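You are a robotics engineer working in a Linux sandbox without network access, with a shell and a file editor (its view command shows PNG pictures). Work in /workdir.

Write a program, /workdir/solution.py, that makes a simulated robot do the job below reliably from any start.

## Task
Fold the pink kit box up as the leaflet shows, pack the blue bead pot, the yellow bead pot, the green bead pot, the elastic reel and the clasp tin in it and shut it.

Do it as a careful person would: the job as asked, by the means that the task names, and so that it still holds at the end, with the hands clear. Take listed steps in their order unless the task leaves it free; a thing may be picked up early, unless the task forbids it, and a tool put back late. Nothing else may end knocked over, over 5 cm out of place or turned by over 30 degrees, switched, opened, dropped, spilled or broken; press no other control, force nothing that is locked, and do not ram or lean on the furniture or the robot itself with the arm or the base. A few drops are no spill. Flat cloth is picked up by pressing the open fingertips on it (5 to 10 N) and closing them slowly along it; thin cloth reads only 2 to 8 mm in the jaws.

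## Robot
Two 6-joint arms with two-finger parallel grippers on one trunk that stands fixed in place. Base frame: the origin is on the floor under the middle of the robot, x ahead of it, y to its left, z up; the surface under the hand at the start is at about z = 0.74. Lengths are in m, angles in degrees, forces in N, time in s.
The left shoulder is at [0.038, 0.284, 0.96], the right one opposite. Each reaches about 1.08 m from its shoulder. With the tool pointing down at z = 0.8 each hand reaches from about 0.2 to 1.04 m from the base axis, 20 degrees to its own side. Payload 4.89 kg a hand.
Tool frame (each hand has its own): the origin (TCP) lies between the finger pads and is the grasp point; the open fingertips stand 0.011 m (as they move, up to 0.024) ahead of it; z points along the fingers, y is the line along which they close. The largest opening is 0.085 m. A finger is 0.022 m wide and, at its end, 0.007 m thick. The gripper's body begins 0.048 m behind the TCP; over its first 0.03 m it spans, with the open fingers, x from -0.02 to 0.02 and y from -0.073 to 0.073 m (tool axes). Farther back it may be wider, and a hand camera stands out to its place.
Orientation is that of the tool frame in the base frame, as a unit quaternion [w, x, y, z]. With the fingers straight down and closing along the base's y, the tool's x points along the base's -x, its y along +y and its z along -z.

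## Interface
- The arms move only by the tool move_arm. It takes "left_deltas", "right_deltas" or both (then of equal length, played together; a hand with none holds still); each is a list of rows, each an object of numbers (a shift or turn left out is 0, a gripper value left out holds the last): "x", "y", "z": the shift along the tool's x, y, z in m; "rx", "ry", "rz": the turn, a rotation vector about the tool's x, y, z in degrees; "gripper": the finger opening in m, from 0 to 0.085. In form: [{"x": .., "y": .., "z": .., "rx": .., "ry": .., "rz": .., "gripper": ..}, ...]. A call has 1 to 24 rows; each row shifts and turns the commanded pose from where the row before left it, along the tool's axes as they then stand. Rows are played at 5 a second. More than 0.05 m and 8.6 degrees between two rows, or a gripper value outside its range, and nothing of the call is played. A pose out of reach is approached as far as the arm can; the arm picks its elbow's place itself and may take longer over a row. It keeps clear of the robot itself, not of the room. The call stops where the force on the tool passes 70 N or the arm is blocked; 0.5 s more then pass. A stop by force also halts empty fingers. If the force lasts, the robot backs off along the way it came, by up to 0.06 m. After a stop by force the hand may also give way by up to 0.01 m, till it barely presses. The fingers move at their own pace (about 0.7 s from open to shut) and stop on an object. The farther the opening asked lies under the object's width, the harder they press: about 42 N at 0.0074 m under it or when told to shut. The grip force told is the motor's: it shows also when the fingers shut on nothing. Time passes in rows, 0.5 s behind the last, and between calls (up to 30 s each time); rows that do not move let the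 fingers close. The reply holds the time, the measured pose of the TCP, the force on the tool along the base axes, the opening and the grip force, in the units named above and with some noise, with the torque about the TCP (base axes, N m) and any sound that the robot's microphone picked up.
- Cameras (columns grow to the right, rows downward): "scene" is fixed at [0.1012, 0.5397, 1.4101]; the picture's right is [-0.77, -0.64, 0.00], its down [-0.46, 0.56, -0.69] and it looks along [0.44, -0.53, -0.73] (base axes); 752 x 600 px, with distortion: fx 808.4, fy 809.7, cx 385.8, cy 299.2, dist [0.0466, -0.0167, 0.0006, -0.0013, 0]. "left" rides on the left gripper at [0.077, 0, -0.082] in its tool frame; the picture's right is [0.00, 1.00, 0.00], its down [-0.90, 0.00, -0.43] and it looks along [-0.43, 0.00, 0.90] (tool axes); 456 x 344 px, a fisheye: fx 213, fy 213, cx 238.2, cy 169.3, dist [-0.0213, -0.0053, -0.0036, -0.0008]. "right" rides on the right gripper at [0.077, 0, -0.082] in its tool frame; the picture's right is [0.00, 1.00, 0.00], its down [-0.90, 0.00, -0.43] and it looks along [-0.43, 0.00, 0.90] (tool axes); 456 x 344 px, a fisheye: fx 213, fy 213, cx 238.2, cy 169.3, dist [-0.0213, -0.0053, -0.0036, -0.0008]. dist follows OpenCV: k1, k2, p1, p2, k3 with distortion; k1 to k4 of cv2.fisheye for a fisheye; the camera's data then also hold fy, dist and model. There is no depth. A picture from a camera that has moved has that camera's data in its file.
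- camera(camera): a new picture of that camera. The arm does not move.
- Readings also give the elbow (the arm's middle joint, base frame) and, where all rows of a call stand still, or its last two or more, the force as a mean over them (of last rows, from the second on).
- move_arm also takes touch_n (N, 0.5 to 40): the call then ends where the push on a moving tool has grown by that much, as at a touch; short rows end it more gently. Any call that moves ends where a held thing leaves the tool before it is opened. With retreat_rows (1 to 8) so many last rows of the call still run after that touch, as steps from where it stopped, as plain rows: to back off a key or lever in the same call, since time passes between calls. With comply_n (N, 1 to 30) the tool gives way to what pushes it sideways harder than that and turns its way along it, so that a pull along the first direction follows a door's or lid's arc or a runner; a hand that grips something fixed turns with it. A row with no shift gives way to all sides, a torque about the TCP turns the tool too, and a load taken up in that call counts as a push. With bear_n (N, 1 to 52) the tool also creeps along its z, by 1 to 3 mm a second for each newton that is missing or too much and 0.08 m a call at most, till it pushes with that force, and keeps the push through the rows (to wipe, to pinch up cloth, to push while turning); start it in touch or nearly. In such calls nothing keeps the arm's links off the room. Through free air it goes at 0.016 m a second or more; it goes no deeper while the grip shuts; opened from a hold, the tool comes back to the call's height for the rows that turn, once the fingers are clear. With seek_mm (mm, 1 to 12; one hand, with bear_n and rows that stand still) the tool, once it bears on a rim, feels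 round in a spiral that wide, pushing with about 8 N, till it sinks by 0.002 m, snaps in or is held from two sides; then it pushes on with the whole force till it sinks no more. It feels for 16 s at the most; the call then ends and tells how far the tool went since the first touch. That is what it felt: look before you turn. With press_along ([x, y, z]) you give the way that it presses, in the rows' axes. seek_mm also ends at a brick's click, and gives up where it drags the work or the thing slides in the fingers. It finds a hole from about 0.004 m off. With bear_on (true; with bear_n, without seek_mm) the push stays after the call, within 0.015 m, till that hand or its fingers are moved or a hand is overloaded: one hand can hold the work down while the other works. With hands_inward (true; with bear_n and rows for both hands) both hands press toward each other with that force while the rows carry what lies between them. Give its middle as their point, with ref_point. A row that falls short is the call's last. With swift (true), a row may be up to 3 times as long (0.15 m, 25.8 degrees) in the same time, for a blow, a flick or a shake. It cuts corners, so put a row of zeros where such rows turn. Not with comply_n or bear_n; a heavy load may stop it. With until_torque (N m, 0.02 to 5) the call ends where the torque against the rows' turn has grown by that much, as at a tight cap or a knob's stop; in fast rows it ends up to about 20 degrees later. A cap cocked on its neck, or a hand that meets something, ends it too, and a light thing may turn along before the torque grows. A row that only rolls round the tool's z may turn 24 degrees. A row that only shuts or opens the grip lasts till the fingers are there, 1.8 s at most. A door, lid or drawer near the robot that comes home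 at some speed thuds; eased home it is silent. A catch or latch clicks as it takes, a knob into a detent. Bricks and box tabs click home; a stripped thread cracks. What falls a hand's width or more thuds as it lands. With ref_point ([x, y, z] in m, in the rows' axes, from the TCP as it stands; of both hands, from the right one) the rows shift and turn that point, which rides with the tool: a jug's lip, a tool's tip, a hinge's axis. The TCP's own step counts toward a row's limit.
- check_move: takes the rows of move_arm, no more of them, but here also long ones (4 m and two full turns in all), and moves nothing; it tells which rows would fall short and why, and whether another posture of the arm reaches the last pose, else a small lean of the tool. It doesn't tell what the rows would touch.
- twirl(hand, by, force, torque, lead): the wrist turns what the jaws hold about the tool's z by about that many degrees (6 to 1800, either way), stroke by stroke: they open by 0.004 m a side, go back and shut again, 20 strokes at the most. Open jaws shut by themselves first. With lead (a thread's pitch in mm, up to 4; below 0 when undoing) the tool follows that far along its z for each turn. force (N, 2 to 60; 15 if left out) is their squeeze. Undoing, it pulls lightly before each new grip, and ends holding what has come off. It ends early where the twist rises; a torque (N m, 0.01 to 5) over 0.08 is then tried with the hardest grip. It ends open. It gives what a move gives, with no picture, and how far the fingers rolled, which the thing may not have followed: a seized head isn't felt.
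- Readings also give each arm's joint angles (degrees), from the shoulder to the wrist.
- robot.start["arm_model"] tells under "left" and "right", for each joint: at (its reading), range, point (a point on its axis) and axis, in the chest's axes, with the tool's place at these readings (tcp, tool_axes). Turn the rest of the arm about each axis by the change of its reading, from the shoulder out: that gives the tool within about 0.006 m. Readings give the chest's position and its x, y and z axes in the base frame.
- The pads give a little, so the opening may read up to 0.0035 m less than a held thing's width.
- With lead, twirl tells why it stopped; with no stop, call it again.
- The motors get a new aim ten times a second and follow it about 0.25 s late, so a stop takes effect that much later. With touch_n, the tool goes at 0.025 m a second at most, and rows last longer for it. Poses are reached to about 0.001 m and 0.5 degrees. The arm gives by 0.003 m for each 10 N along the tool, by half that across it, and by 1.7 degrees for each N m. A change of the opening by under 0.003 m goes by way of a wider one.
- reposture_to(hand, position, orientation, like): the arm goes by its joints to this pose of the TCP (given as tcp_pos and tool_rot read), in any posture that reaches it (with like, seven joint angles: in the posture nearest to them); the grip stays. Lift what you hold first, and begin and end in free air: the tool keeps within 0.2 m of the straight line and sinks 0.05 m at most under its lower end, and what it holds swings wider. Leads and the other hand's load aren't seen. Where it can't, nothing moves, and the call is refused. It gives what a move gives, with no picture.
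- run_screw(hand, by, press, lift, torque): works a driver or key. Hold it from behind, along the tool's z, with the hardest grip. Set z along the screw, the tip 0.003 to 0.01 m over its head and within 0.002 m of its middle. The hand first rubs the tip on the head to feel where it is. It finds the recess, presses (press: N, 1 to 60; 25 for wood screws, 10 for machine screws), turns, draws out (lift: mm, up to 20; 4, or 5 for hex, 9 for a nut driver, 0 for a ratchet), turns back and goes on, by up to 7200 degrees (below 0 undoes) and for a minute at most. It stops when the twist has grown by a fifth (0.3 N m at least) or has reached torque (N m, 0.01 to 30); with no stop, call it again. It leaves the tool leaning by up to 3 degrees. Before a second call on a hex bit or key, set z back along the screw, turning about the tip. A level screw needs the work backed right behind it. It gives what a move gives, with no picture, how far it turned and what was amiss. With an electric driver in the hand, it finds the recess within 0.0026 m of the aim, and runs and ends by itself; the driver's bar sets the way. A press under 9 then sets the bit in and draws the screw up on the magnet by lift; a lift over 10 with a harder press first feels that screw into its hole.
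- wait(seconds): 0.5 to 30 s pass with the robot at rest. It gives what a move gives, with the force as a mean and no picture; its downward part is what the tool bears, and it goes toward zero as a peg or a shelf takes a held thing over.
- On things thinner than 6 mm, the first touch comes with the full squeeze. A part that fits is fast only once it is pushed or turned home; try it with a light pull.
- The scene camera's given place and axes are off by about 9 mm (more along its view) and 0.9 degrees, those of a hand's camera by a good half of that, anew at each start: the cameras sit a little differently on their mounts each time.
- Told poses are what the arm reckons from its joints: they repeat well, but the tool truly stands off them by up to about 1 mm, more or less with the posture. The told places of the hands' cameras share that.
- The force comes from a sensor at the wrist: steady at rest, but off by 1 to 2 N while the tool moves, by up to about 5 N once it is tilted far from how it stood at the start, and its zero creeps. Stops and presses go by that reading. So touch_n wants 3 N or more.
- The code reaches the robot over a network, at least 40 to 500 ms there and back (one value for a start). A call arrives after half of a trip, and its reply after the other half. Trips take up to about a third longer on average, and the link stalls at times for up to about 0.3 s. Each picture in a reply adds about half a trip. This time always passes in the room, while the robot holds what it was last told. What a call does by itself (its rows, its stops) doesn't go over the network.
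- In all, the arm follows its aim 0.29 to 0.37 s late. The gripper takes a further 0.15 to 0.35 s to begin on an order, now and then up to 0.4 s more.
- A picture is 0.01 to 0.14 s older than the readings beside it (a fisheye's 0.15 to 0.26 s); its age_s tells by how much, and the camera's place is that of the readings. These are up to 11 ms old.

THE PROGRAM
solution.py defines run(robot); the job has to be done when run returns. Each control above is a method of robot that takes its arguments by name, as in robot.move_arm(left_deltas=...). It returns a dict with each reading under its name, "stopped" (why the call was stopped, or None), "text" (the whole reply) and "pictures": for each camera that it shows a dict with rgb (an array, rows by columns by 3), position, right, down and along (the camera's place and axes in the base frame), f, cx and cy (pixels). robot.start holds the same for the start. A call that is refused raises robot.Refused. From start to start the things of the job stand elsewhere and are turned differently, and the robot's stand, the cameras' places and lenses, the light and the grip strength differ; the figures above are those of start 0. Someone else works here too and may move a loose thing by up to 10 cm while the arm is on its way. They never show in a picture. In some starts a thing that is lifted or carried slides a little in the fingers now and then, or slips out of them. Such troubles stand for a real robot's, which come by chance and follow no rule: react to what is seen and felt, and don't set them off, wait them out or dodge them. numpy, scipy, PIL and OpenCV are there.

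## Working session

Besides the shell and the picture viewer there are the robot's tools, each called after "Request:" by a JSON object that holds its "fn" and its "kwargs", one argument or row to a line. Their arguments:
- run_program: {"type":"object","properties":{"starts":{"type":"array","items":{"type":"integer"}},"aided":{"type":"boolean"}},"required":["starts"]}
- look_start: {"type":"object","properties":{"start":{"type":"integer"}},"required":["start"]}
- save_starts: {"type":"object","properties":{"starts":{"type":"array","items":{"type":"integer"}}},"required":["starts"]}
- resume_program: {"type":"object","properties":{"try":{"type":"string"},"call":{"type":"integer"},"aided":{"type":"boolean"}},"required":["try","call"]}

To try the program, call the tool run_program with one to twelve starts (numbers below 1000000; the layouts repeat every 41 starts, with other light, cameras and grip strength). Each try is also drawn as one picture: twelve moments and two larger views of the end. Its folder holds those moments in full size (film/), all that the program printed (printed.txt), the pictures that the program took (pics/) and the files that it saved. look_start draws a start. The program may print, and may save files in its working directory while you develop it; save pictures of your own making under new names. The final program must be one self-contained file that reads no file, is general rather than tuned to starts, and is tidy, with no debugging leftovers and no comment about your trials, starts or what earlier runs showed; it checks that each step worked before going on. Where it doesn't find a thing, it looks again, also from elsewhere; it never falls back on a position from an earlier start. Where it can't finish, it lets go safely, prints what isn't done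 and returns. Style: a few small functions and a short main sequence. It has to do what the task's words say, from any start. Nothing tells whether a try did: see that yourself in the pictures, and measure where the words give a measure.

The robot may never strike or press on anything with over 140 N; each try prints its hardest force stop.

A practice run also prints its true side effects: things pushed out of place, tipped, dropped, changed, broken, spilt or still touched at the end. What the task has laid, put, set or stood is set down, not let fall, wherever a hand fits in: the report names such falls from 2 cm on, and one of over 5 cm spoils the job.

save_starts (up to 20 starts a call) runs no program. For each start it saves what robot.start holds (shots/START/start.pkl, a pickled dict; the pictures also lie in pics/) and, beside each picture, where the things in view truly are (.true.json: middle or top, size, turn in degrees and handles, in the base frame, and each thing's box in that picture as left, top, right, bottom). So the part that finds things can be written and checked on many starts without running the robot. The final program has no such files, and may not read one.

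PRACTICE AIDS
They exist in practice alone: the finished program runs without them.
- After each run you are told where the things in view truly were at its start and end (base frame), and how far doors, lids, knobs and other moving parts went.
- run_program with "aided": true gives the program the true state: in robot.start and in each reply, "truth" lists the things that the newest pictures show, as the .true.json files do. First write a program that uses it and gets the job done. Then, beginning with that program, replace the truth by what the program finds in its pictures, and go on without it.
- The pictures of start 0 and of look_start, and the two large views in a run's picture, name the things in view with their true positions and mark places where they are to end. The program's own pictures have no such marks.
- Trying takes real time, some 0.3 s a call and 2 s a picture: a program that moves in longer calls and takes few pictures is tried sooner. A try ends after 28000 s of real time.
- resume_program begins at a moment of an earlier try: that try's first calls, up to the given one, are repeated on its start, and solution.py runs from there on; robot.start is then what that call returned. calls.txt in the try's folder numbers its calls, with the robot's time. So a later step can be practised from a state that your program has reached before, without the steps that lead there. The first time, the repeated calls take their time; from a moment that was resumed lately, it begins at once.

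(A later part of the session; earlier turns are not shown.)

Request:
{"fn": "run_program", "kwargs": {
  "starts": [170,6,11,133,164,2,5,12],
  "aided": true
}}

```text
start 170: the program ran to its end; ended at 302 s after 124 calls; force stops 0; side effects: kit box is still touched; picture: runs/077_start170/film.png
truly, at the start (base frame, m): pink kit box middle [0.572, 0.063, 0.741], turned 115.0 degrees; bead pot middle [0.853, 0.102, 0.748], turned -132.0 degrees; pink kit box inside top [0.57, 0.063, 0.743], turned 115.0 degrees; bead pot middle [0.833, 0.003, 0.748], turned 112.0 degrees; bead pot middle [0.674, -0.076, 0.748], turned -137.0 degrees; elastic reel middle [0.745, -0.131, 0.748], turned -18.0 degrees; clasp tin middle [0.609, -0.199, 0.748], turned 115.0 degrees; pink kit box right front ear middle [0.627, 0.2, 0.741], turned to -0.0 degrees (shut 90.0, open 0.0); pink kit box right side middle [0.529, 0.156, 0.741], turned to -0.0 degrees (shut 90.0, open 0.0); pink kit box front wall middle [0.669, 0.108, 0.741], turned to -0.0 degrees (shut 90.0, open 0.0); pink kit box wall top middle [0.695, 0.12, 0.741], turned to -0.0 degrees (shut 90.0, open 0.0); pink kit box inner wall middle [0.72, 0.131, 0.741], turned to -0.0 degrees (shut 90.0, open 0.0); leaflet middle [0.818, -0.278, 0.873], turned -133.0 degrees; pink kit box right back ear middle [0.433, 0.111, 0.741], turned to 0.0 degrees (shut 90.0, open 0.0); pink kit box left front ear middle [0.712, 0.016, 0.741], turned to -0.0 degrees (shut 90.0, open 0.0); pink kit box left side middle [0.614, -0.029, 0.741], turned to -0.0 degrees (shut 90.0, open 0.0)
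truly, at the end (base frame, m): pink kit box middle [0.568, 0.059, 0.741], turned 115.0 degrees; bead pot middle [0.853, 0.102, 0.748], turned -132.0 degrees; pink kit box inside top [0.566, 0.058, 0.743], turned 115.0 degrees; bead pot middle [0.833, 0.003, 0.748], turned 112.0 degrees; bead pot middle [0.674, -0.076, 0.748], turned -137.0 degrees; elastic reel middle [0.745, -0.131, 0.748], turned -18.0 degrees; pink kit box right back ear middle [0.475, 0.069, 0.766], turned to 87.5 degrees (shut 90.0, open 0.0); pink kit box left back ear middle [0.516, -0.018, 0.766], turned to 87.8 degrees (shut 90.0, open 0.0); pink kit box back wall middle [0.471, 0.014, 0.742], turned to 0.5 degrees (shut 90.0, open 0.0); pink kit box wall top middle [0.639, 0.092, 0.792], turned to 80.5 degrees (shut 90.0, open 0.0); pink kit box right side middle [0.535, 0.128, 0.767], turned to 89.9 degrees (shut 90.0, open 0.0); pink kit box left side middle [0.6, -0.01, 0.767], turned to 89.9 degrees (shut 90.0, open 0.0); pink kit box inner wall middle [0.635, 0.091, 0.768], turned to 98.6 degrees (shut 90.0, open 0.0); pink kit box front wall middle [0.642, 0.094, 0.767], turned to 89.5 degrees (shut 90.0, open 0.0); pink kit box right front ear middle [0.619, 0.135, 0.767], turned to 89.6 degrees (shut 90.0, open 0.0); pink kit box left front ear middle [0.659, 0.05, 0.767], turned to 89.6 degrees (shut 90.0, open 0.0)
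truly, parts that move: pink kit box right front ear turns from 90 (shut) to 0 (open) degrees: -0 at the start, -33.6 to 170.8 on the way, 89.6 at the end; pink kit box right side turns from 90 (shut) to 0 (open) degrees: -0 at the start, -0 to 148 on the way, 89.9 at the end; pink kit box front wall turns from 90 (shut) to 0 (open) degrees: -0 at the start, -0.1 to 90.6 on the way, 89.5 at the end; pink kit box wall top turns from 90 (shut) to 0 (open) degrees: -0 at the start, -0 to 97.2 on the way, 80.5 at the end; pink kit box inner wall turns from 90 (shut) to 0 (open) degrees: -0 at the start, -0 to 100 on the way, 98.6 at the end; pink kit box right back ear turns from 90 (shut) to 0 (open) degrees: 0 at the start, -33.5 to 168.9 on the way, 87.5 at the end; pink kit box left front ear turns from 90 (shut) to 0 (open) degrees: -0 at the start, -41.5 to 170.1 on the way, 89.6 at the end; pink kit box left side turns from 90 (shut) to 0 (open) degrees: -0 at the start, -0 to 149.9 on the way, 89.9 at the end

start 6: the program ran to its end; ended at 327 s after 124 calls; force stops 0; side effects: kit box is still touched; picture: runs/077_start6/film.png
truly, at the start (base frame, m): pink kit box middle [0.572, 0.063, 0.741], turned 115.0 degrees; bead pot middle [0.853, 0.102, 0.748], turned -132.0 degrees; pink kit box inside top [0.57, 0.063, 0.743], turned 115.0 degrees; bead pot middle [0.833, 0.003, 0.748], turned 112.0 degrees; bead pot middle [0.674, -0.076, 0.748], turned -137.0 degrees; elastic reel middle [0.745, -0.131, 0.748], turned -18.0 degrees; clasp tin middle [0.609, -0.199, 0.748], turned 115.0 degrees; pink kit box right side middle [0.529, 0.156, 0.741], turned to -0.0 degrees (shut 90.0, open 0.0); pink kit box right front ear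 middle [0.627, 0.2, 0.741], turned to -0.0 degrees (shut 90.0, open 0.0); pink kit box right back ear middle [0.433, 0.111, 0.741], turned to 0.0 degrees (shut 90.0, open 0.0); pink kit box front wall middle [0.669, 0.108, 0.741], turned to -0.0 degrees (shut 90.0, open 0.0); leaflet middle [0.818, -0.278, 0.873], turned -133.0 degrees; pink kit box back wall middle [0.475, 0.019, 0.741], turned to -0.0 degrees (shut 90.0, open 0.0); pink kit box wall top middle [0.695, 0.12, 0.741], turned to -0.0 degrees (shut 90.0, open 0.0); pink kit box inner wall middle [0.72, 0.131, 0.741], turned to -0.0 degrees (shut 90.0, open 0.0); pink kit box right lid wing middle [0.342, 0.058, 0.741], turned to 0.0 degrees (shut 90.0, open 0.0)
truly, at the end (base frame, m): pink kit box middle [0.569, 0.059, 0.741], turned 115.0 degrees; bead pot middle [0.853, 0.102, 0.748], turned -132.0 degrees; pink kit box inside top [0.568, 0.058, 0.743], turned 115.0 degrees; bead pot middle [0.833, 0.003, 0.748], turned 112.0 degrees; bead pot middle [0.674, -0.076, 0.748], turned -137.0 degrees; elastic reel middle [0.745, -0.131, 0.748], turned -18.0 degrees; pink kit box right back ear middle [0.477, 0.07, 0.766], turned to 88.5 degrees (shut 90.0, open 0.0); pink kit box left back ear middle [0.518, -0.018, 0.766], turned to 88.5 degrees (shut 90.0, open 0.0); pink kit box back wall middle [0.472, 0.014, 0.742], turned to 0.4 degrees (shut 90.0, open 0.0); pink kit box wall top middle [0.64, 0.091, 0.792], turned to 80.9 degrees (shut 90.0, open 0.0); pink kit box right side middle [0.537, 0.128, 0.767], turned to 89.8 degrees (shut 90.0, open 0.0); pink kit box left side middle [0.601, -0.011, 0.767], turned to 90.0 degrees (shut 90.0, open 0.0); pink kit box inner wall middle [0.637, 0.09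, 0.768], turned to 98.1 degrees (shut 90.0, open 0.0); pink kit box front wall middle [0.643, 0.093, 0.767], turned to 89.5 degrees (shut 90.0, open 0.0); pink kit box right front ear middle [0.621, 0.134, 0.767], turned to 89.6 degrees (shut 90.0, open 0.0); pink kit box lid middle [0.38, -0.028, 0.742], turned to -0.4 degrees (shut 90.0, open 0.0)
truly, parts that move: pink kit box right side turns from 90 (shut) to 0 (open) degrees: -0 at the start, -0 to 146.7 on the way, 89.8 at the end; pink kit box right front ear turns from 90 (shut) to 0 (open) degrees: -0 at the start, -27.9 to 170.1 on the way, 89.6 at the end; pink kit box right back ear turns from 90 (shut) to 0 (open) degrees: 0 at the start, -27.9 to 169.5 on the way, 88.5 at the end; pink kit box front wall turns from 90 (shut) to 0 (open) degrees: -0 at the start, -0.1 to 90.6 on the way, 89.5 at the end; pink kit box back wall turns from 90 (shut) to 0 (open) degrees: -0 at the start, -0 to 0.4 on the way, 0.4 at the end; pink kit box wall top turns from 90 (shut) to 0 (open) degrees: -0 at the start, -0 to 97.8 on the way, 80.9 at the end; pink kit box inner wall turns from 90 (shut) to 0 (open) degrees: -0 at the start, -0 to 99.5 on the way, 98.1 at the end; pink kit box right lid wing turns from 90 (shut) to 0 (open) degrees: 0 at the start, 0 to 0 on the way, -0 at the end

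start 11: the program ran to its end; ended at 343 s after 149 calls; force stops 0; side effects: kit box is still touched; picture: runs/077_start11/film.png
truly, at the start (base frame, m): pink kit box middle [0.482, -0.079, 0.741], turned 149.0 degrees; bead pot middle [0.582, 0.177, 0.748], turned -48.0 degrees; pink kit box inside top [0.482, -0.081, 0.743], turned 149.0 degrees; bead pot middle [0.688, 0.03, 0.748], turned 24.0 degrees; bead pot middle [0.692, -0.04, 0.748], turned -90.0 degrees; elastic reel middle [0.685, -0.095, 0.748], turned -85.0 degrees; clasp tin middle [0.675, -0.165, 0.748], turned -116.0 degrees; pink kit box left back ear middle [0.516, -0.222, 0.741], turned to 0.0 degrees (shut 90.0, open 0.0); pink kit box back wall middle [0.428, -0.171, 0.741], turned to -0.0 degrees (shut 90.0, open 0.0); pink kit box left side middle [0.57, -0.131, 0.741], turned to -0.0 degrees (shut 90.0, open 0.0); pink kit box left lid wing middle [0.453, -0.308, 0.741], turned to 0.0 degrees (shut 90.0, open 0.0); pink kit box lid middle [0.376, -0.259, 0.741], turned to -0.0 degrees (shut 90.0, open 0.0); pink kit box right back ear middle [0.341, -0.119, 0.741], turned to 0.0 degrees (shut 90.0, open 0.0); pink kit box left front ear middle [0.624, -0.038, 0.741], turned to -0.0 degrees (shut 90.0, open 0.0); pink kit box inner wall middle [0.565, 0.061, 0.741], turned to -0.0 degrees (shut 90.0, open 0.0); pink kit box right lid wing middle [0.296, -0.215, 0.741], turned to 0.0 degrees (shut 90.0, open 0.0)
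truly, at the end (base frame, m): pink kit box middle [0.49, -0.074, 0.741], turned 149.0 degrees; bead pot middle [0.582, 0.177, 0.748], turned -48.0 degrees; pink kit box inside top [0.489, -0.076, 0.743], turned 149.0 degrees; bead pot middle [0.688, 0.03, 0.748], turned 24.0 degrees; bead pot middle [0.692, -0.04, 0.748], turned -90.0 degrees; elastic reel middle [0.685, -0.095, 0.748], turned -85.0 degrees; clasp tin middle [0.675, -0.165, 0.748], turned -116.0 degrees; pink kit box left back ear middle [0.49, -0.166, 0.767], turned to 90.3 degrees (shut 90.0, open 0.0); pink kit box right back ear middle [0.407, -0.117, 0.767], turned to 87.4 degrees (shut 90.0, open 0.0); pink kit box back wall middle [0.434, -0.165, 0.742], turned to 0.6 degrees (shut 90.0, open 0.0); pink kit box wall top middle [0.531, -0.007, 0.792], turned to 80.5 degrees (shut 90.0, open 0.0); pink kit box left side middle [0.555, -0.114, 0.767], turned to 89.7 degrees (shut 90.0, open 0.0); pink kit box right side middle [0.424, -0.034, 0.767], turned to 89.6 degrees (shut 90.0, open 0.0); pink kit box inner wall middle [0.529, -0.011, 0.768], turned to 98.6 degrees (shut 90.0, open 0.0); pink kit box front wall middle [0.532, -0.005, 0.767], turned to 89.5 degrees (shut 90.0, open 0.0); pink kit box left front ear middle [0.571, -0.032, 0.767], turned to 89.6 degrees (shut 90.0, open 0.0)
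truly, parts that move: pink kit box left back ear turns from 90 (shut) to 0 (open) degrees: 0 at the start, -32.2 to 167.5 on the way, 90.3 at the end; pink kit box back wall turns from 90 (shut) to 0 (open) degrees: -0 at the start, -0 to 0.7 on the way, 0.6 at the end; pink kit box left side turns from 90 (shut) to 0 (open) degrees: -0 at the start, -0 to 147.7 on the way, 89.7 at the end; pink kit box left lid wing turns from 90 (shut) to 0 (open) degrees: 0 at the start, 0 to 0 on the way, 0 at the end; pink kit box lid turns from 90 (shut) to 0 (open) degrees: -0 at the start, -0 to -0 on the way, -0 at the end; pink kit box right back ear turns from 90 (shut) to 0 (open) degrees: 0 at the start, -29.5 to 169.2 on the way, 87.4 at the end; pink kit box left front ear turns from 90 (shut) to 0 (open) degrees: -0 at the start, -32.3 to 168.1 on the way, 89.6 at the end; pink kit box inner wall turns from 90 (shut) to 0 (open) degrees: -0 at the start, -0 to 102.1 on the way, 98.6 at the end

start 133: the program ran to its end; ended at 347 s after 140 calls; force stops 0; side effects: kit box is still touched; picture: runs/077_start133/film.png
truly, at the start (base frame, m): pink kit box middle [0.663, 0.104, 0.741], turned 123.0 degrees; bead pot middle [0.88, 0.057, 0.748], turned 4.0 degrees; pink kit box inside top [0.662, 0.103, 0.743], turned 123.0 degrees; bead pot middle [0.82, -0.005, 0.748], turned -123.0 degrees; bead pot middle [0.758, -0.056, 0.748], turned -155.0 degrees; elastic reel middle [0.68, -0.093, 0.748], turned -152.0 degrees; clasp tin middle [0.614, -0.156, 0.748], turned 179.0 degrees; pink kit box right side middle [0.608, 0.189, 0.741], turned to -0.0 degrees (shut 90.0, open 0.0); pink kit box right back ear middle [0.519, 0.13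, 0.741], turned to 0.0 degrees (shut 90.0, open 0.0); pink kit box right front ear middle [0.698, 0.248, 0.741], turned to -0.0 degrees (shut 90.0, open 0.0); pink kit box back wall middle [0.574, 0.045, 0.741], turned to -0.0 degrees (shut 90.0, open 0.0); pink kit box right lid wing middle [0.437, 0.064, 0.741], turned to 0.0 degrees (shut 90.0, open 0.0); pink kit box front wall middle [0.753, 0.162, 0.741], turned to -0.0 degrees (shut 90.0, open 0.0); pink kit box left lid wing middle [0.537, -0.089, 0.741], turned to 0.0 degrees (shut 90.0, open 0.0); pink kit box wall top middle [0.776, 0.178, 0.741], turned to -0.0 degrees (shut 90.0, open 0.0); leaflet middle [0.855, -0.231, 0.873], turned -127.0 degrees
truly, at the end (base frame, m): pink kit box middle [0.597, 0.108, 0.741], turned 126.0 degrees; bead pot middle [0.88, 0.057, 0.748], turned 4.0 degrees; pink kit box inside top [0.596, 0.107, 0.743], turned 126.0 degrees; bead pot middle [0.82, -0.005, 0.748], turned -123.0 degrees; bead pot middle [0.758, -0.056, 0.748], turned -155.0 degrees; elastic reel middle [0.68, -0.093, 0.748], turned -152.0 degrees; clasp tin middle [0.614, -0.156, 0.748], turned 179.0 degrees; pink kit box right back ear middle [0.506, 0.102, 0.766], turned to 91.2 degrees (shut 90.0, open 0.0); pink kit box left back ear middle [0.561, 0.022, 0.766], turned to 87.4 degrees (shut 90.0, open 0.0); pink kit box back wall middle [0.511, 0.046, 0.742], turned to 0.4 degrees (shut 90.0, open 0.0); pink kit box wall top middle [0.661, 0.154, 0.792], turned to 80.6 degrees (shut 90.0, open 0.0); pink kit box right side middle [0.553, 0.17, 0.767], turned to 89.8 degrees (shut 90.0, open 0.0); pink kit box left side middle [0.642, 0.046, 0.767], turned to 89.8 degrees (shut 90.0, open 0.0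); pink kit box inner wall middle [0.658, 0.152, 0.768], turned to 98.5 degrees (shut 90.0, open 0.0); pink kit box front wall middle [0.664, 0.156, 0.767], turned to 89.5 degrees (shut 90.0, open 0.0); pink kit box right front ear middle [0.633, 0.192, 0.767], turned to 89.6 degrees (shut 90.0, open 0.0)
truly, parts that move: pink kit box right side turns from 90 (shut) to 0 (open) degrees: -0 at the start, -0 to 146.7 on the way, 89.8 at the end; pink kit box right back ear turns from 90 (shut) to 0 (open) degrees: 0 at the start, -27.9 to 169 on the way, 91.2 at the end; pink kit box right front ear turns from 90 (shut) to 0 (open) degrees: -0 at the start, -27.9 to 172 on the way, 89.6 at the end; pink kit box back wall turns from 90 (shut) to 0 (open) degrees: -0 at the start, -0 to 0.4 on the way, 0.4 at the end; pink kit box right lid wing turns from 90 (shut) to 0 (open) degrees: 0 at the start, 0 to 0 on the way, 0 at the end; pink kit box front wall turns from 90 (shut) to 0 (open) degrees: -0 at the start, -0.1 to 90.6 on the way, 89.5 at the end; pink kit box left lid wing turns from 90 (shut) to 0 (open) degrees: 0 at the start, 0 to 0.1 on the way, 0.1 at the end; pink kit box wall top turns from 90 (shut) to 0 (open) degrees: -0 at the start, -0 to 97.3 on the way, 80.6 at the end

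start 164: the program ran to its end; ended at 313 s after 131 calls; force stops 0; side effects: kit box is still touched; picture: runs/077_start164/film.png
truly, at the start (base frame, m): pink kit box middle [0.415, 0.101, 0.741], turned 146.0 degrees; bead pot middle [0.607, 0.204, 0.748], turned -14.0 degrees; pink kit box inside top [0.414, 0.1, 0.743], turned 146.0 degrees; bead pot middle [0.581, 0.005, 0.748], turned -115.0 degrees; bead pot middle [0.568, -0.076, 0.748], turned 145.0 degrees; elastic reel middle [0.49, -0.17, 0.748], turned -113.0 degrees; clasp tin middle [0.523, -0.245, 0.748], turned -84.0 degrees; pink kit box left front ear middle [0.559, 0.133, 0.741], turned to -0.0 degrees (shut 90.0, open 0.0); pink kit box inner wall middle [0.507, 0.236, 0.741], turned to 0.0 degrees (shut 90.0, open 0.0); pink kit box wall top middle [0.491, 0.213, 0.741], turned to -0.0 degrees (shut 90.0, open 0.0); leaflet middle [0.782, -0.011, 0.873], turned -100.0 degrees; pink kit box front wall middle [0.475, 0.19, 0.741], turned to -0.0 degrees (shut 90.0, open 0.0); pink kit box left lid wing middle [0.372, -0.125, 0.741], turned to 0.0 degrees (shut 90.0, open 0.0); orange t-shirt middle [0.487, 0.424, 0.77], its own corners (two of the hem, then the upper outer ends) [[0.505, 0.416, 0.745], [0.471, 0.475, 0.745], [0.449, 0.511, 0.749], [0.553, 0.351, 0.745]], the middle of its top edge [0.487, 0.539, 0.745], 24% lying open; pink kit box left back ear middle [0.439, -0.043, 0.741], turned to 0.0 degrees (shut 90.0, open 0.0); pink kit box left side middle [0.499, 0.044, 0.741], turned to -0.0 degrees (shut 90.0, open 0.0)
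truly, at the end (base frame, m): pink kit box middle [0.411, 0.074, 0.741], turned 145.0 degrees; bead pot middle [0.607, 0.204, 0.748], turned -14.0 degrees; pink kit box inside top [0.41, 0.073, 0.743], turned 145.0 degrees; bead pot middle [0.581, 0.005, 0.748], turned -115.0 degrees; bead pot middle [0.568, -0.076, 0.748], turned 145.0 degrees; elastic reel middle [0.49, -0.17, 0.748], turned -113.0 degrees; clasp tin middle [0.523, -0.245, 0.748], turned -84.0 degrees; pink kit box left back ear middle [0.405, -0.019, 0.766], turned to 87.5 degrees (shut 90.0, open 0.0); pink kit box right back ear middle [0.325, 0.037, 0.766], turned to 87.5 degrees (shut 90.0, open 0.0); pink kit box back wall middle [0.349, -0.013, 0.742], turned to 0.5 degrees (shut 90.0, open 0.0); pink kit box wall top middle [0.456, 0.138, 0.792], turned to 80.9 degrees (shut 90.0, open 0.0); pink kit box left side middle [0.473, 0.03, 0.767], turned to 90.0 degrees (shut 90.0, open 0.0); pink kit box right side middle [0.349, 0.118, 0.767], turned to 90.0 degrees (shut 90.0, open 0.0); pink kit box inner wall middle [0.454, 0.135, 0.768], turned to 98.2 degrees (shut 90.0, open 0.0); pink kit box front wall middle [0.458, 0.141, 0.767], turned to 89.5 degrees (shut 90.0, open 0.0); pink kit box left front ear middle [0.495, 0.111, 0.767], turned to 89.6 degrees (shut 90.0, open 0.0)
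truly, parts that move: pink kit box left front ear turns from 90 (shut) to 0 (open) degrees: -0 at the start, -36.5 to 167.8 on the way, 89.6 at the end; pink kit box inner wall turns from 90 (shut) to 0 (open) degrees: 0 at the start, 0 to 99.6 on the way, 98.2 at the end; pink kit box wall top turns from 90 (shut) to 0 (open) degrees: -0 at the start, -0 to 96.7 on the way, 80.9 at the end; pink kit box front wall turns from 90 (shut) to 0 (open) degrees: -0 at the start, -0.2 to 90.5 on the way, 89.5 at the end; pink kit box left lid wing turns from 90 (shut) to 0 (open) degrees: 0 at the start, 0 to 0 on the way, 0 at the end; pink kit box left back ear turns from 90 (shut) to 0 (open) degrees: 0 at the start, -36.4 to 169.1 on the way, 87.5 at the end; pink kit box left side turns from 90 (shut) to 0 (open) degrees: -0 at the start, -0 to 148.7 on the way, 90 at the end; pink kit box right front ear turns from 90 (shut) to 0 (open) degrees: -0 at the start, -41.8 to 170.8 on the way, 89.6 at the end

start 2: the program ran to its end; ended at 326 s after 140 calls; force stops 0; side effects: kit box is still touched; picture: runs/077_start2/film.png
truly, at the start (base frame, m): pink kit box middle [0.345, 0.126, 0.741], turned 166.0 degrees; bead pot middle [0.549, 0.278, 0.748], turned 173.0 degrees; pink kit box inside top [0.345, 0.124, 0.743], turned 166.0 degrees; bead pot middle [0.533, 0.117, 0.748], turned -114.0 degrees; bead pot middle [0.537, 0.192, 0.748], turned 152.0 degrees; elastic reel middle [0.506, -0.02, 0.748], turned 63.0 degrees; clasp tin middle [0.533, -0.16, 0.748], turned 171.0 degrees; leaflet middle [0.727, 0.118, 0.873], turned -93.0 degrees; pink kit box left back ear middle [0.417, -0.002, 0.741], turned to 0.0 degrees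 (shut 90.0, open 0.0); pink kit box left lid wing middle [0.381, -0.102, 0.741], turned to 0.0 degrees (shut 90.0, open 0.0); orange t-shirt middle [0.437, 0.474, 0.77], its own corners (two of the hem, then the upper outer ends) [[0.455, 0.466, 0.745], [0.421, 0.525, 0.745], [0.399, 0.561, 0.749], [0.503, 0.401, 0.745]], the middle of its top edge [0.437, 0.589, 0.745], 24% lying open; pink kit box left side middle [0.444, 0.1, 0.741], turned to -0.0 degrees (shut 90.0, open 0.0); grey basket middle [0.43, 0.49, 0.76], turned -90.0 degrees; pink kit box left front ear middle [0.47, 0.205, 0.741], turned to -0.0 degrees (shut 90.0, open 0.0); pink kit box back wall middle [0.319, 0.022, 0.741], turned to -0.0 degrees (shut 90.0, open 0.0); pink kit box lid middle [0.293, -0.076, 0.741], turned to 0.0 degrees (shut 90.0, open 0.0)
truly, at the end (base frame, m): pink kit box middle [0.392, -0.036, 0.741], turned 164.0 degrees; bead pot middle [0.549, 0.278, 0.748], turned 173.0 degrees; pink kit box inside top [0.391, -0.038, 0.743], turned 164.0 degrees; bead pot middle [0.533, 0.117, 0.748], turned -114.0 degrees; bead pot middle [0.537, 0.192, 0.748], turned 152.0 degrees; elastic reel middle [0.504, -0.078, 0.748], turned 70.0 degrees; clasp tin middle [0.533, -0.16, 0.748], turned 171.0 degrees; pink kit box right back ear middle [0.323, -0.099, 0.766], turned to 87.7 degrees (shut 90.0, open 0.0); pink kit box left back ear middle [0.417, -0.126, 0.766], turned to 86.9 degrees (shut 90.0, open 0.0); pink kit box back wall middle [0.363, -0.139, 0.742], turned to 0.5 degrees (shut 90.0, open 0.0); pink kit box wall top middle [0.413, 0.039, 0.792], turned to 80.4 degrees (shut 90.0, open 0.0); pink kit box right side middle [0.318, -0.015, 0.767], turned to 89.9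 degrees (shut 90.0, open 0.0); pink kit box left side middle [0.466, -0.057, 0.767], turned to 89.9 degrees (shut 90.0, open 0.0); pink kit box inner wall middle [0.412, 0.035, 0.768], turned to 98.7 degrees (shut 90.0, open 0.0); pink kit box front wall middle [0.414, 0.042, 0.767], turned to 89.5 degrees (shut 90.0, open 0.0); pink kit box right front ear middle [0.368, 0.052, 0.767], turned to 89.6 degrees (shut 90.0, open 0.0)
truly, parts that move: pink kit box left back ear turns from 90 (shut) to 0 (open) degrees: 0 at the start, -37.4 to 167.6 on the way, 86.9 at the end; pink kit box left lid wing turns from 90 (shut) to 0 (open) degrees: 0 at the start, 0 to 0 on the way, 0 at the end; pink kit box left side turns from 90 (shut) to 0 (open) degrees: -0 at the start, -0 to 148.9 on the way, 89.9 at the end; pink kit box left front ear turns from 90 (shut) to 0 (open) degrees: -0 at the start, -37.4 to 167.7 on the way, 89.6 at the end; pink kit box back wall turns from 90 (shut) to 0 (open) degrees: -0 at the start, -0 to 0.5 on the way, 0.5 at the end; pink kit box lid turns from 90 (shut) to 0 (open) degrees: 0 at the start, -0.2 to 0 on the way, -0 at the end; pink kit box inner wall turns from 90 (shut) to 0 (open) degrees: 0 at the start, 0 to 104.3 on the way, 98.7 at the end; pink kit box wall top turns from 90 (shut) to 0 (open) degrees: -0 at the start, -0 to 97.3 on the way, 80.4 at the end

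start 5: the program ran to its end; ended at 286 s after 123 calls; force stops 0; side effects: kit box is still touched; picture: runs/077_start5/film.png
truly, at the start (base frame, m): pink kit box middle [0.329, 0.001, 0.741], turned -178.0 degrees; bead pot middle [0.538, 0.217, 0.748], turned -121.0 degrees; pink kit box inside top [0.329, -0.001, 0.743], turned -178.0 degrees; bead pot middle [0.54, 0.302, 0.748], turned 74.0 degrees; bead pot middle [0.548, -0.155, 0.748], turned 107.0 degrees; elastic reel middle [0.553, 0.075, 0.748], turned -115.0 degrees; clasp tin middle [0.521, -0.085, 0.748], turned -1.0 degrees; pink kit box left lid wing middle [0.427, -0.208, 0.741], turned to 0.0 degrees (shut 90.0, open 0.0); pink kit box left back ear middle [0.433, -0.102, 0.741], turned to 0.0 degrees (shut 90.0, open 0.0); pink kit box lid middle [0.335, -0.207, 0.741], turned to -0.0 degrees (shut 90.0, open 0.0); pink kit box left front ear middle [0.427, 0.111, 0.741], turned to -0.0 degrees (shut 90.0, open 0.0); pink kit box lid flap middle [0.338, -0.304, 0.741], turned to -0.0 degrees (shut 90.0, open 0.0); leaflet middle [0.738, 0.024, 0.873], turned -85.0 degrees; orange t-shirt middle [0.437, 0.474, 0.77], its own corners (two of the hem, then the upper outer ends) [[0.455, 0.466, 0.745], [0.421, 0.525, 0.745], [0.399, 0.561, 0.749], [0.503, 0.401, 0.745]], the middle of its top edge [0.437, 0.589, 0.745], 24% lying open; pink kit box back wall middle [0.332, -0.106, 0.741], turned to -0.0 degrees (shut 90.0, open 0.0); pink kit box left side middle [0.43, 0.004, 0.741], turned to -0.0 degrees (shut 90.0, open 0.0)
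truly, at the end (base frame, m): pink kit box middle [0.348, 0.03, 0.741], turned -177.0 degrees; bead pot middle [0.538, 0.217, 0.748], turned -121.0 degrees; pink kit box inside top [0.348, 0.029, 0.743], turned -177.0 degrees; bead pot middle [0.54, 0.302, 0.748], turned 74.0 degrees; bead pot middle [0.548, -0.155, 0.748], turned 107.0 degrees; elastic reel middle [0.553, 0.075, 0.748], turned -115.0 degrees; clasp tin middle [0.521, -0.085, 0.748], turned -1.0 degrees; pink kit box right back ear middle [0.304, -0.051, 0.766], turned to 89.2 degrees (shut 90.0, open 0.0); pink kit box left back ear middle [0.401, -0.048, 0.766], turned to 85.0 degrees (shut 90.0, open 0.0); pink kit box back wall middle [0.354, -0.076, 0.742], turned to 0.7 degrees (shut 90.0, open 0.0); pink kit box wall top middle [0.344, 0.109, 0.792], turned to 81.0 degrees (shut 90.0, open 0.0); pink kit box right side middle [0.272, 0.026, 0.767], turned to 89.9 degrees (shut 90.0, open 0.0); pink kit box left side middle [0.424, 0.034, 0.767], turned to 89.9 degrees (shut 90.0, open 0.0); pink kit box inner wall middle [0.344, 0.105, 0.768], turned to 98.0 degrees (shut 90.0, open 0.0); pink kit box front wall middle [0.344, 0.112, 0.767], turned to 89.5 degrees (shut 90.0, open 0.0); pink kit box right front ear middle [0.297, 0.106, 0.767], turned to 89.6 degrees (shut 90.0, open 0.0)
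truly, parts that move: pink kit box left lid wing turns from 90 (shut) to 0 (open) degrees: 0 at the start, 0 to 0 on the way, 0 at the end; pink kit box left back ear turns from 90 (shut) to 0 (open) degrees: 0 at the start, -27.9 to 164.4 on the way, 85 at the end; pink kit box lid turns from 90 (shut) to 0 (open) degrees: -0 at the start, -0 to -0 on the way, -0 at the end; pink kit box left front ear turns from 90 (shut) to 0 (open) degrees: -0 at the start, -27.9 to 168.3 on the way, 89.6 at the end; pink kit box lid flap turns from 90 (shut) to 0 (open) degrees: -0 at the start, -0 to -0 on the way, -0 at the end; pink kit box back wall turns from 90 (shut) to 0 (open) degrees: -0 at the start, -0 to 0.7 on the way, 0.7 at the end; pink kit box left side turns from 90 (shut) to 0 (open) degrees: -0 at the start, -0 to 146.7 on the way, 89.9 at the end; pink kit box inner wall turns from 90 (shut) to 0 (open) degrees: -0 at the start, -0 to 99.4 on the way, 98 at the end

start 12: the program ran to its end; ended at 289 s after 122 calls; force stops 0; side effects: kit box is still touched; picture: runs/077_start12/film.png
truly, at the start (base frame, m): pink kit box middle [0.408, 0.1, 0.741], turned 174.0 degrees; bead pot middle [0.606, 0.156, 0.748], turned -164.0 degrees; pink kit box inside top [0.408, 0.098, 0.743], turned 174.0 degrees; bead pot middle [0.633, 0.249, 0.748], turned 96.0 degrees; bead pot middle [0.555, -0.111, 0.748], turned -70.0 degrees; elastic reel middle [0.601, 0.052, 0.748], turned 165.0 degrees; clasp tin middle [0.657, -0.215, 0.748], turned 25.0 degrees; pink kit box left front ear middle [0.521, 0.196, 0.741], turned to -0.0 degrees (shut 90.0, open 0.0); pink kit box left lid wing middle [0.477, -0.12, 0.741], turned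 to 0.0 degrees (shut 90.0, open 0.0); pink kit box wall top middle [0.423, 0.234, 0.741], turned to -0.0 degrees (shut 90.0, open 0.0); pink kit box front wall middle [0.42, 0.206, 0.741], turned to -0.0 degrees (shut 90.0, open 0.0); pink kit box inner wall middle [0.426, 0.262, 0.741], turned to 0.0 degrees (shut 90.0, open 0.0); pink kit box left side middle [0.509, 0.089, 0.741], turned to -0.0 degrees (shut 90.0, open 0.0); leaflet middle [0.774, 0.047, 0.873], turned -91.0 degrees; pink kit box left back ear middle [0.498, -0.017, 0.741], turned to 0.0 degrees (shut 90.0, open 0.0); orange t-shirt middle [0.487, 0.424, 0.77], its own corners (two of the hem, then the upper outer ends) [[0.505, 0.417, 0.745], [0.471, 0.475, 0.745], [0.449, 0.511, 0.749], [0.553, 0.351, 0.745]], the middle of its top edge [0.487, 0.539, 0.745], 24% lying open
truly, at the end (base frame, m): pink kit box middle [0.39, 0.047, 0.741], turned 175.0 degrees; bead pot middle [0.606, 0.156, 0.748], turned -164.0 degrees; pink kit box inside top [0.39, 0.046, 0.743], turned 175.0 degrees; bead pot middle [0.633, 0.249, 0.748], turned 96.0 degrees; bead pot middle [0.555, -0.111, 0.748], turned -70.0 degrees; elastic reel middle [0.601, 0.052, 0.748], turned 165.0 degrees; clasp tin middle [0.657, -0.215, 0.748], turned 25.0 degrees; pink kit box left back ear middle [0.431, -0.036, 0.766], turned to 87.8 degrees (shut 90.0, open 0.0); pink kit box right back ear middle [0.335, -0.028, 0.766], turned to 87.5 degrees (shut 90.0, open 0.0); pink kit box back wall middle [0.381, -0.059, 0.742], turned to 0.4 degrees (shut 90.0, open 0.0); pink kit box wall top middle [0.397, 0.125, 0.792], turned to 80.3 degrees (shut 90.0, open 0.0); pink kit box left side middle [0.466, 0.041, 0.767], turned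 to 90.0 degrees (shut 90.0, open 0.0); pink kit box right side middle [0.314, 0.054, 0.767], turned to 90.0 degrees (shut 90.0, open 0.0); pink kit box inner wall middle [0.396, 0.122, 0.768], turned to 98.8 degrees (shut 90.0, open 0.0); pink kit box front wall middle [0.397, 0.129, 0.767], turned to 89.5 degrees (shut 90.0, open 0.0); pink kit box right front ear middle [0.35, 0.13, 0.767], turned to 89.6 degrees (shut 90.0, open 0.0)
truly, parts that move: pink kit box left front ear turns from 90 (shut) to 0 (open) degrees: -0 at the start, -41.3 to 167.9 on the way, 89.6 at the end; pink kit box left lid wing turns from 90 (shut) to 0 (open) degrees: 0 at the start, 0 to 0 on the way, 0 at the end; pink kit box wall top turns from 90 (shut) to 0 (open) degrees: -0 at the start, -0 to 96.7 on the way, 80.3 at the end; pink kit box front wall turns from 90 (shut) to 0 (open) degrees: -0 at the start, -0.2 to 90.5 on the way, 89.5 at the end; pink kit box inner wall turns from 90 (shut) to 0 (open) degrees: 0 at the start, 0 to 100.2 on the way, 98.8 at the end; pink kit box left side turns from 90 (shut) to 0 (open) degrees: -0 at the start, -0 to 149.8 on the way, 90 at the end; pink kit box left back ear turns from 90 (shut) to 0 (open) degrees: 0 at the start, -41.2 to 169.4 on the way, 87.8 at the end; pink kit box lid turns from 90 (shut) to 0 (open) degrees: 0 at the start, 0 to 0 on the way, -0 at the end
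```

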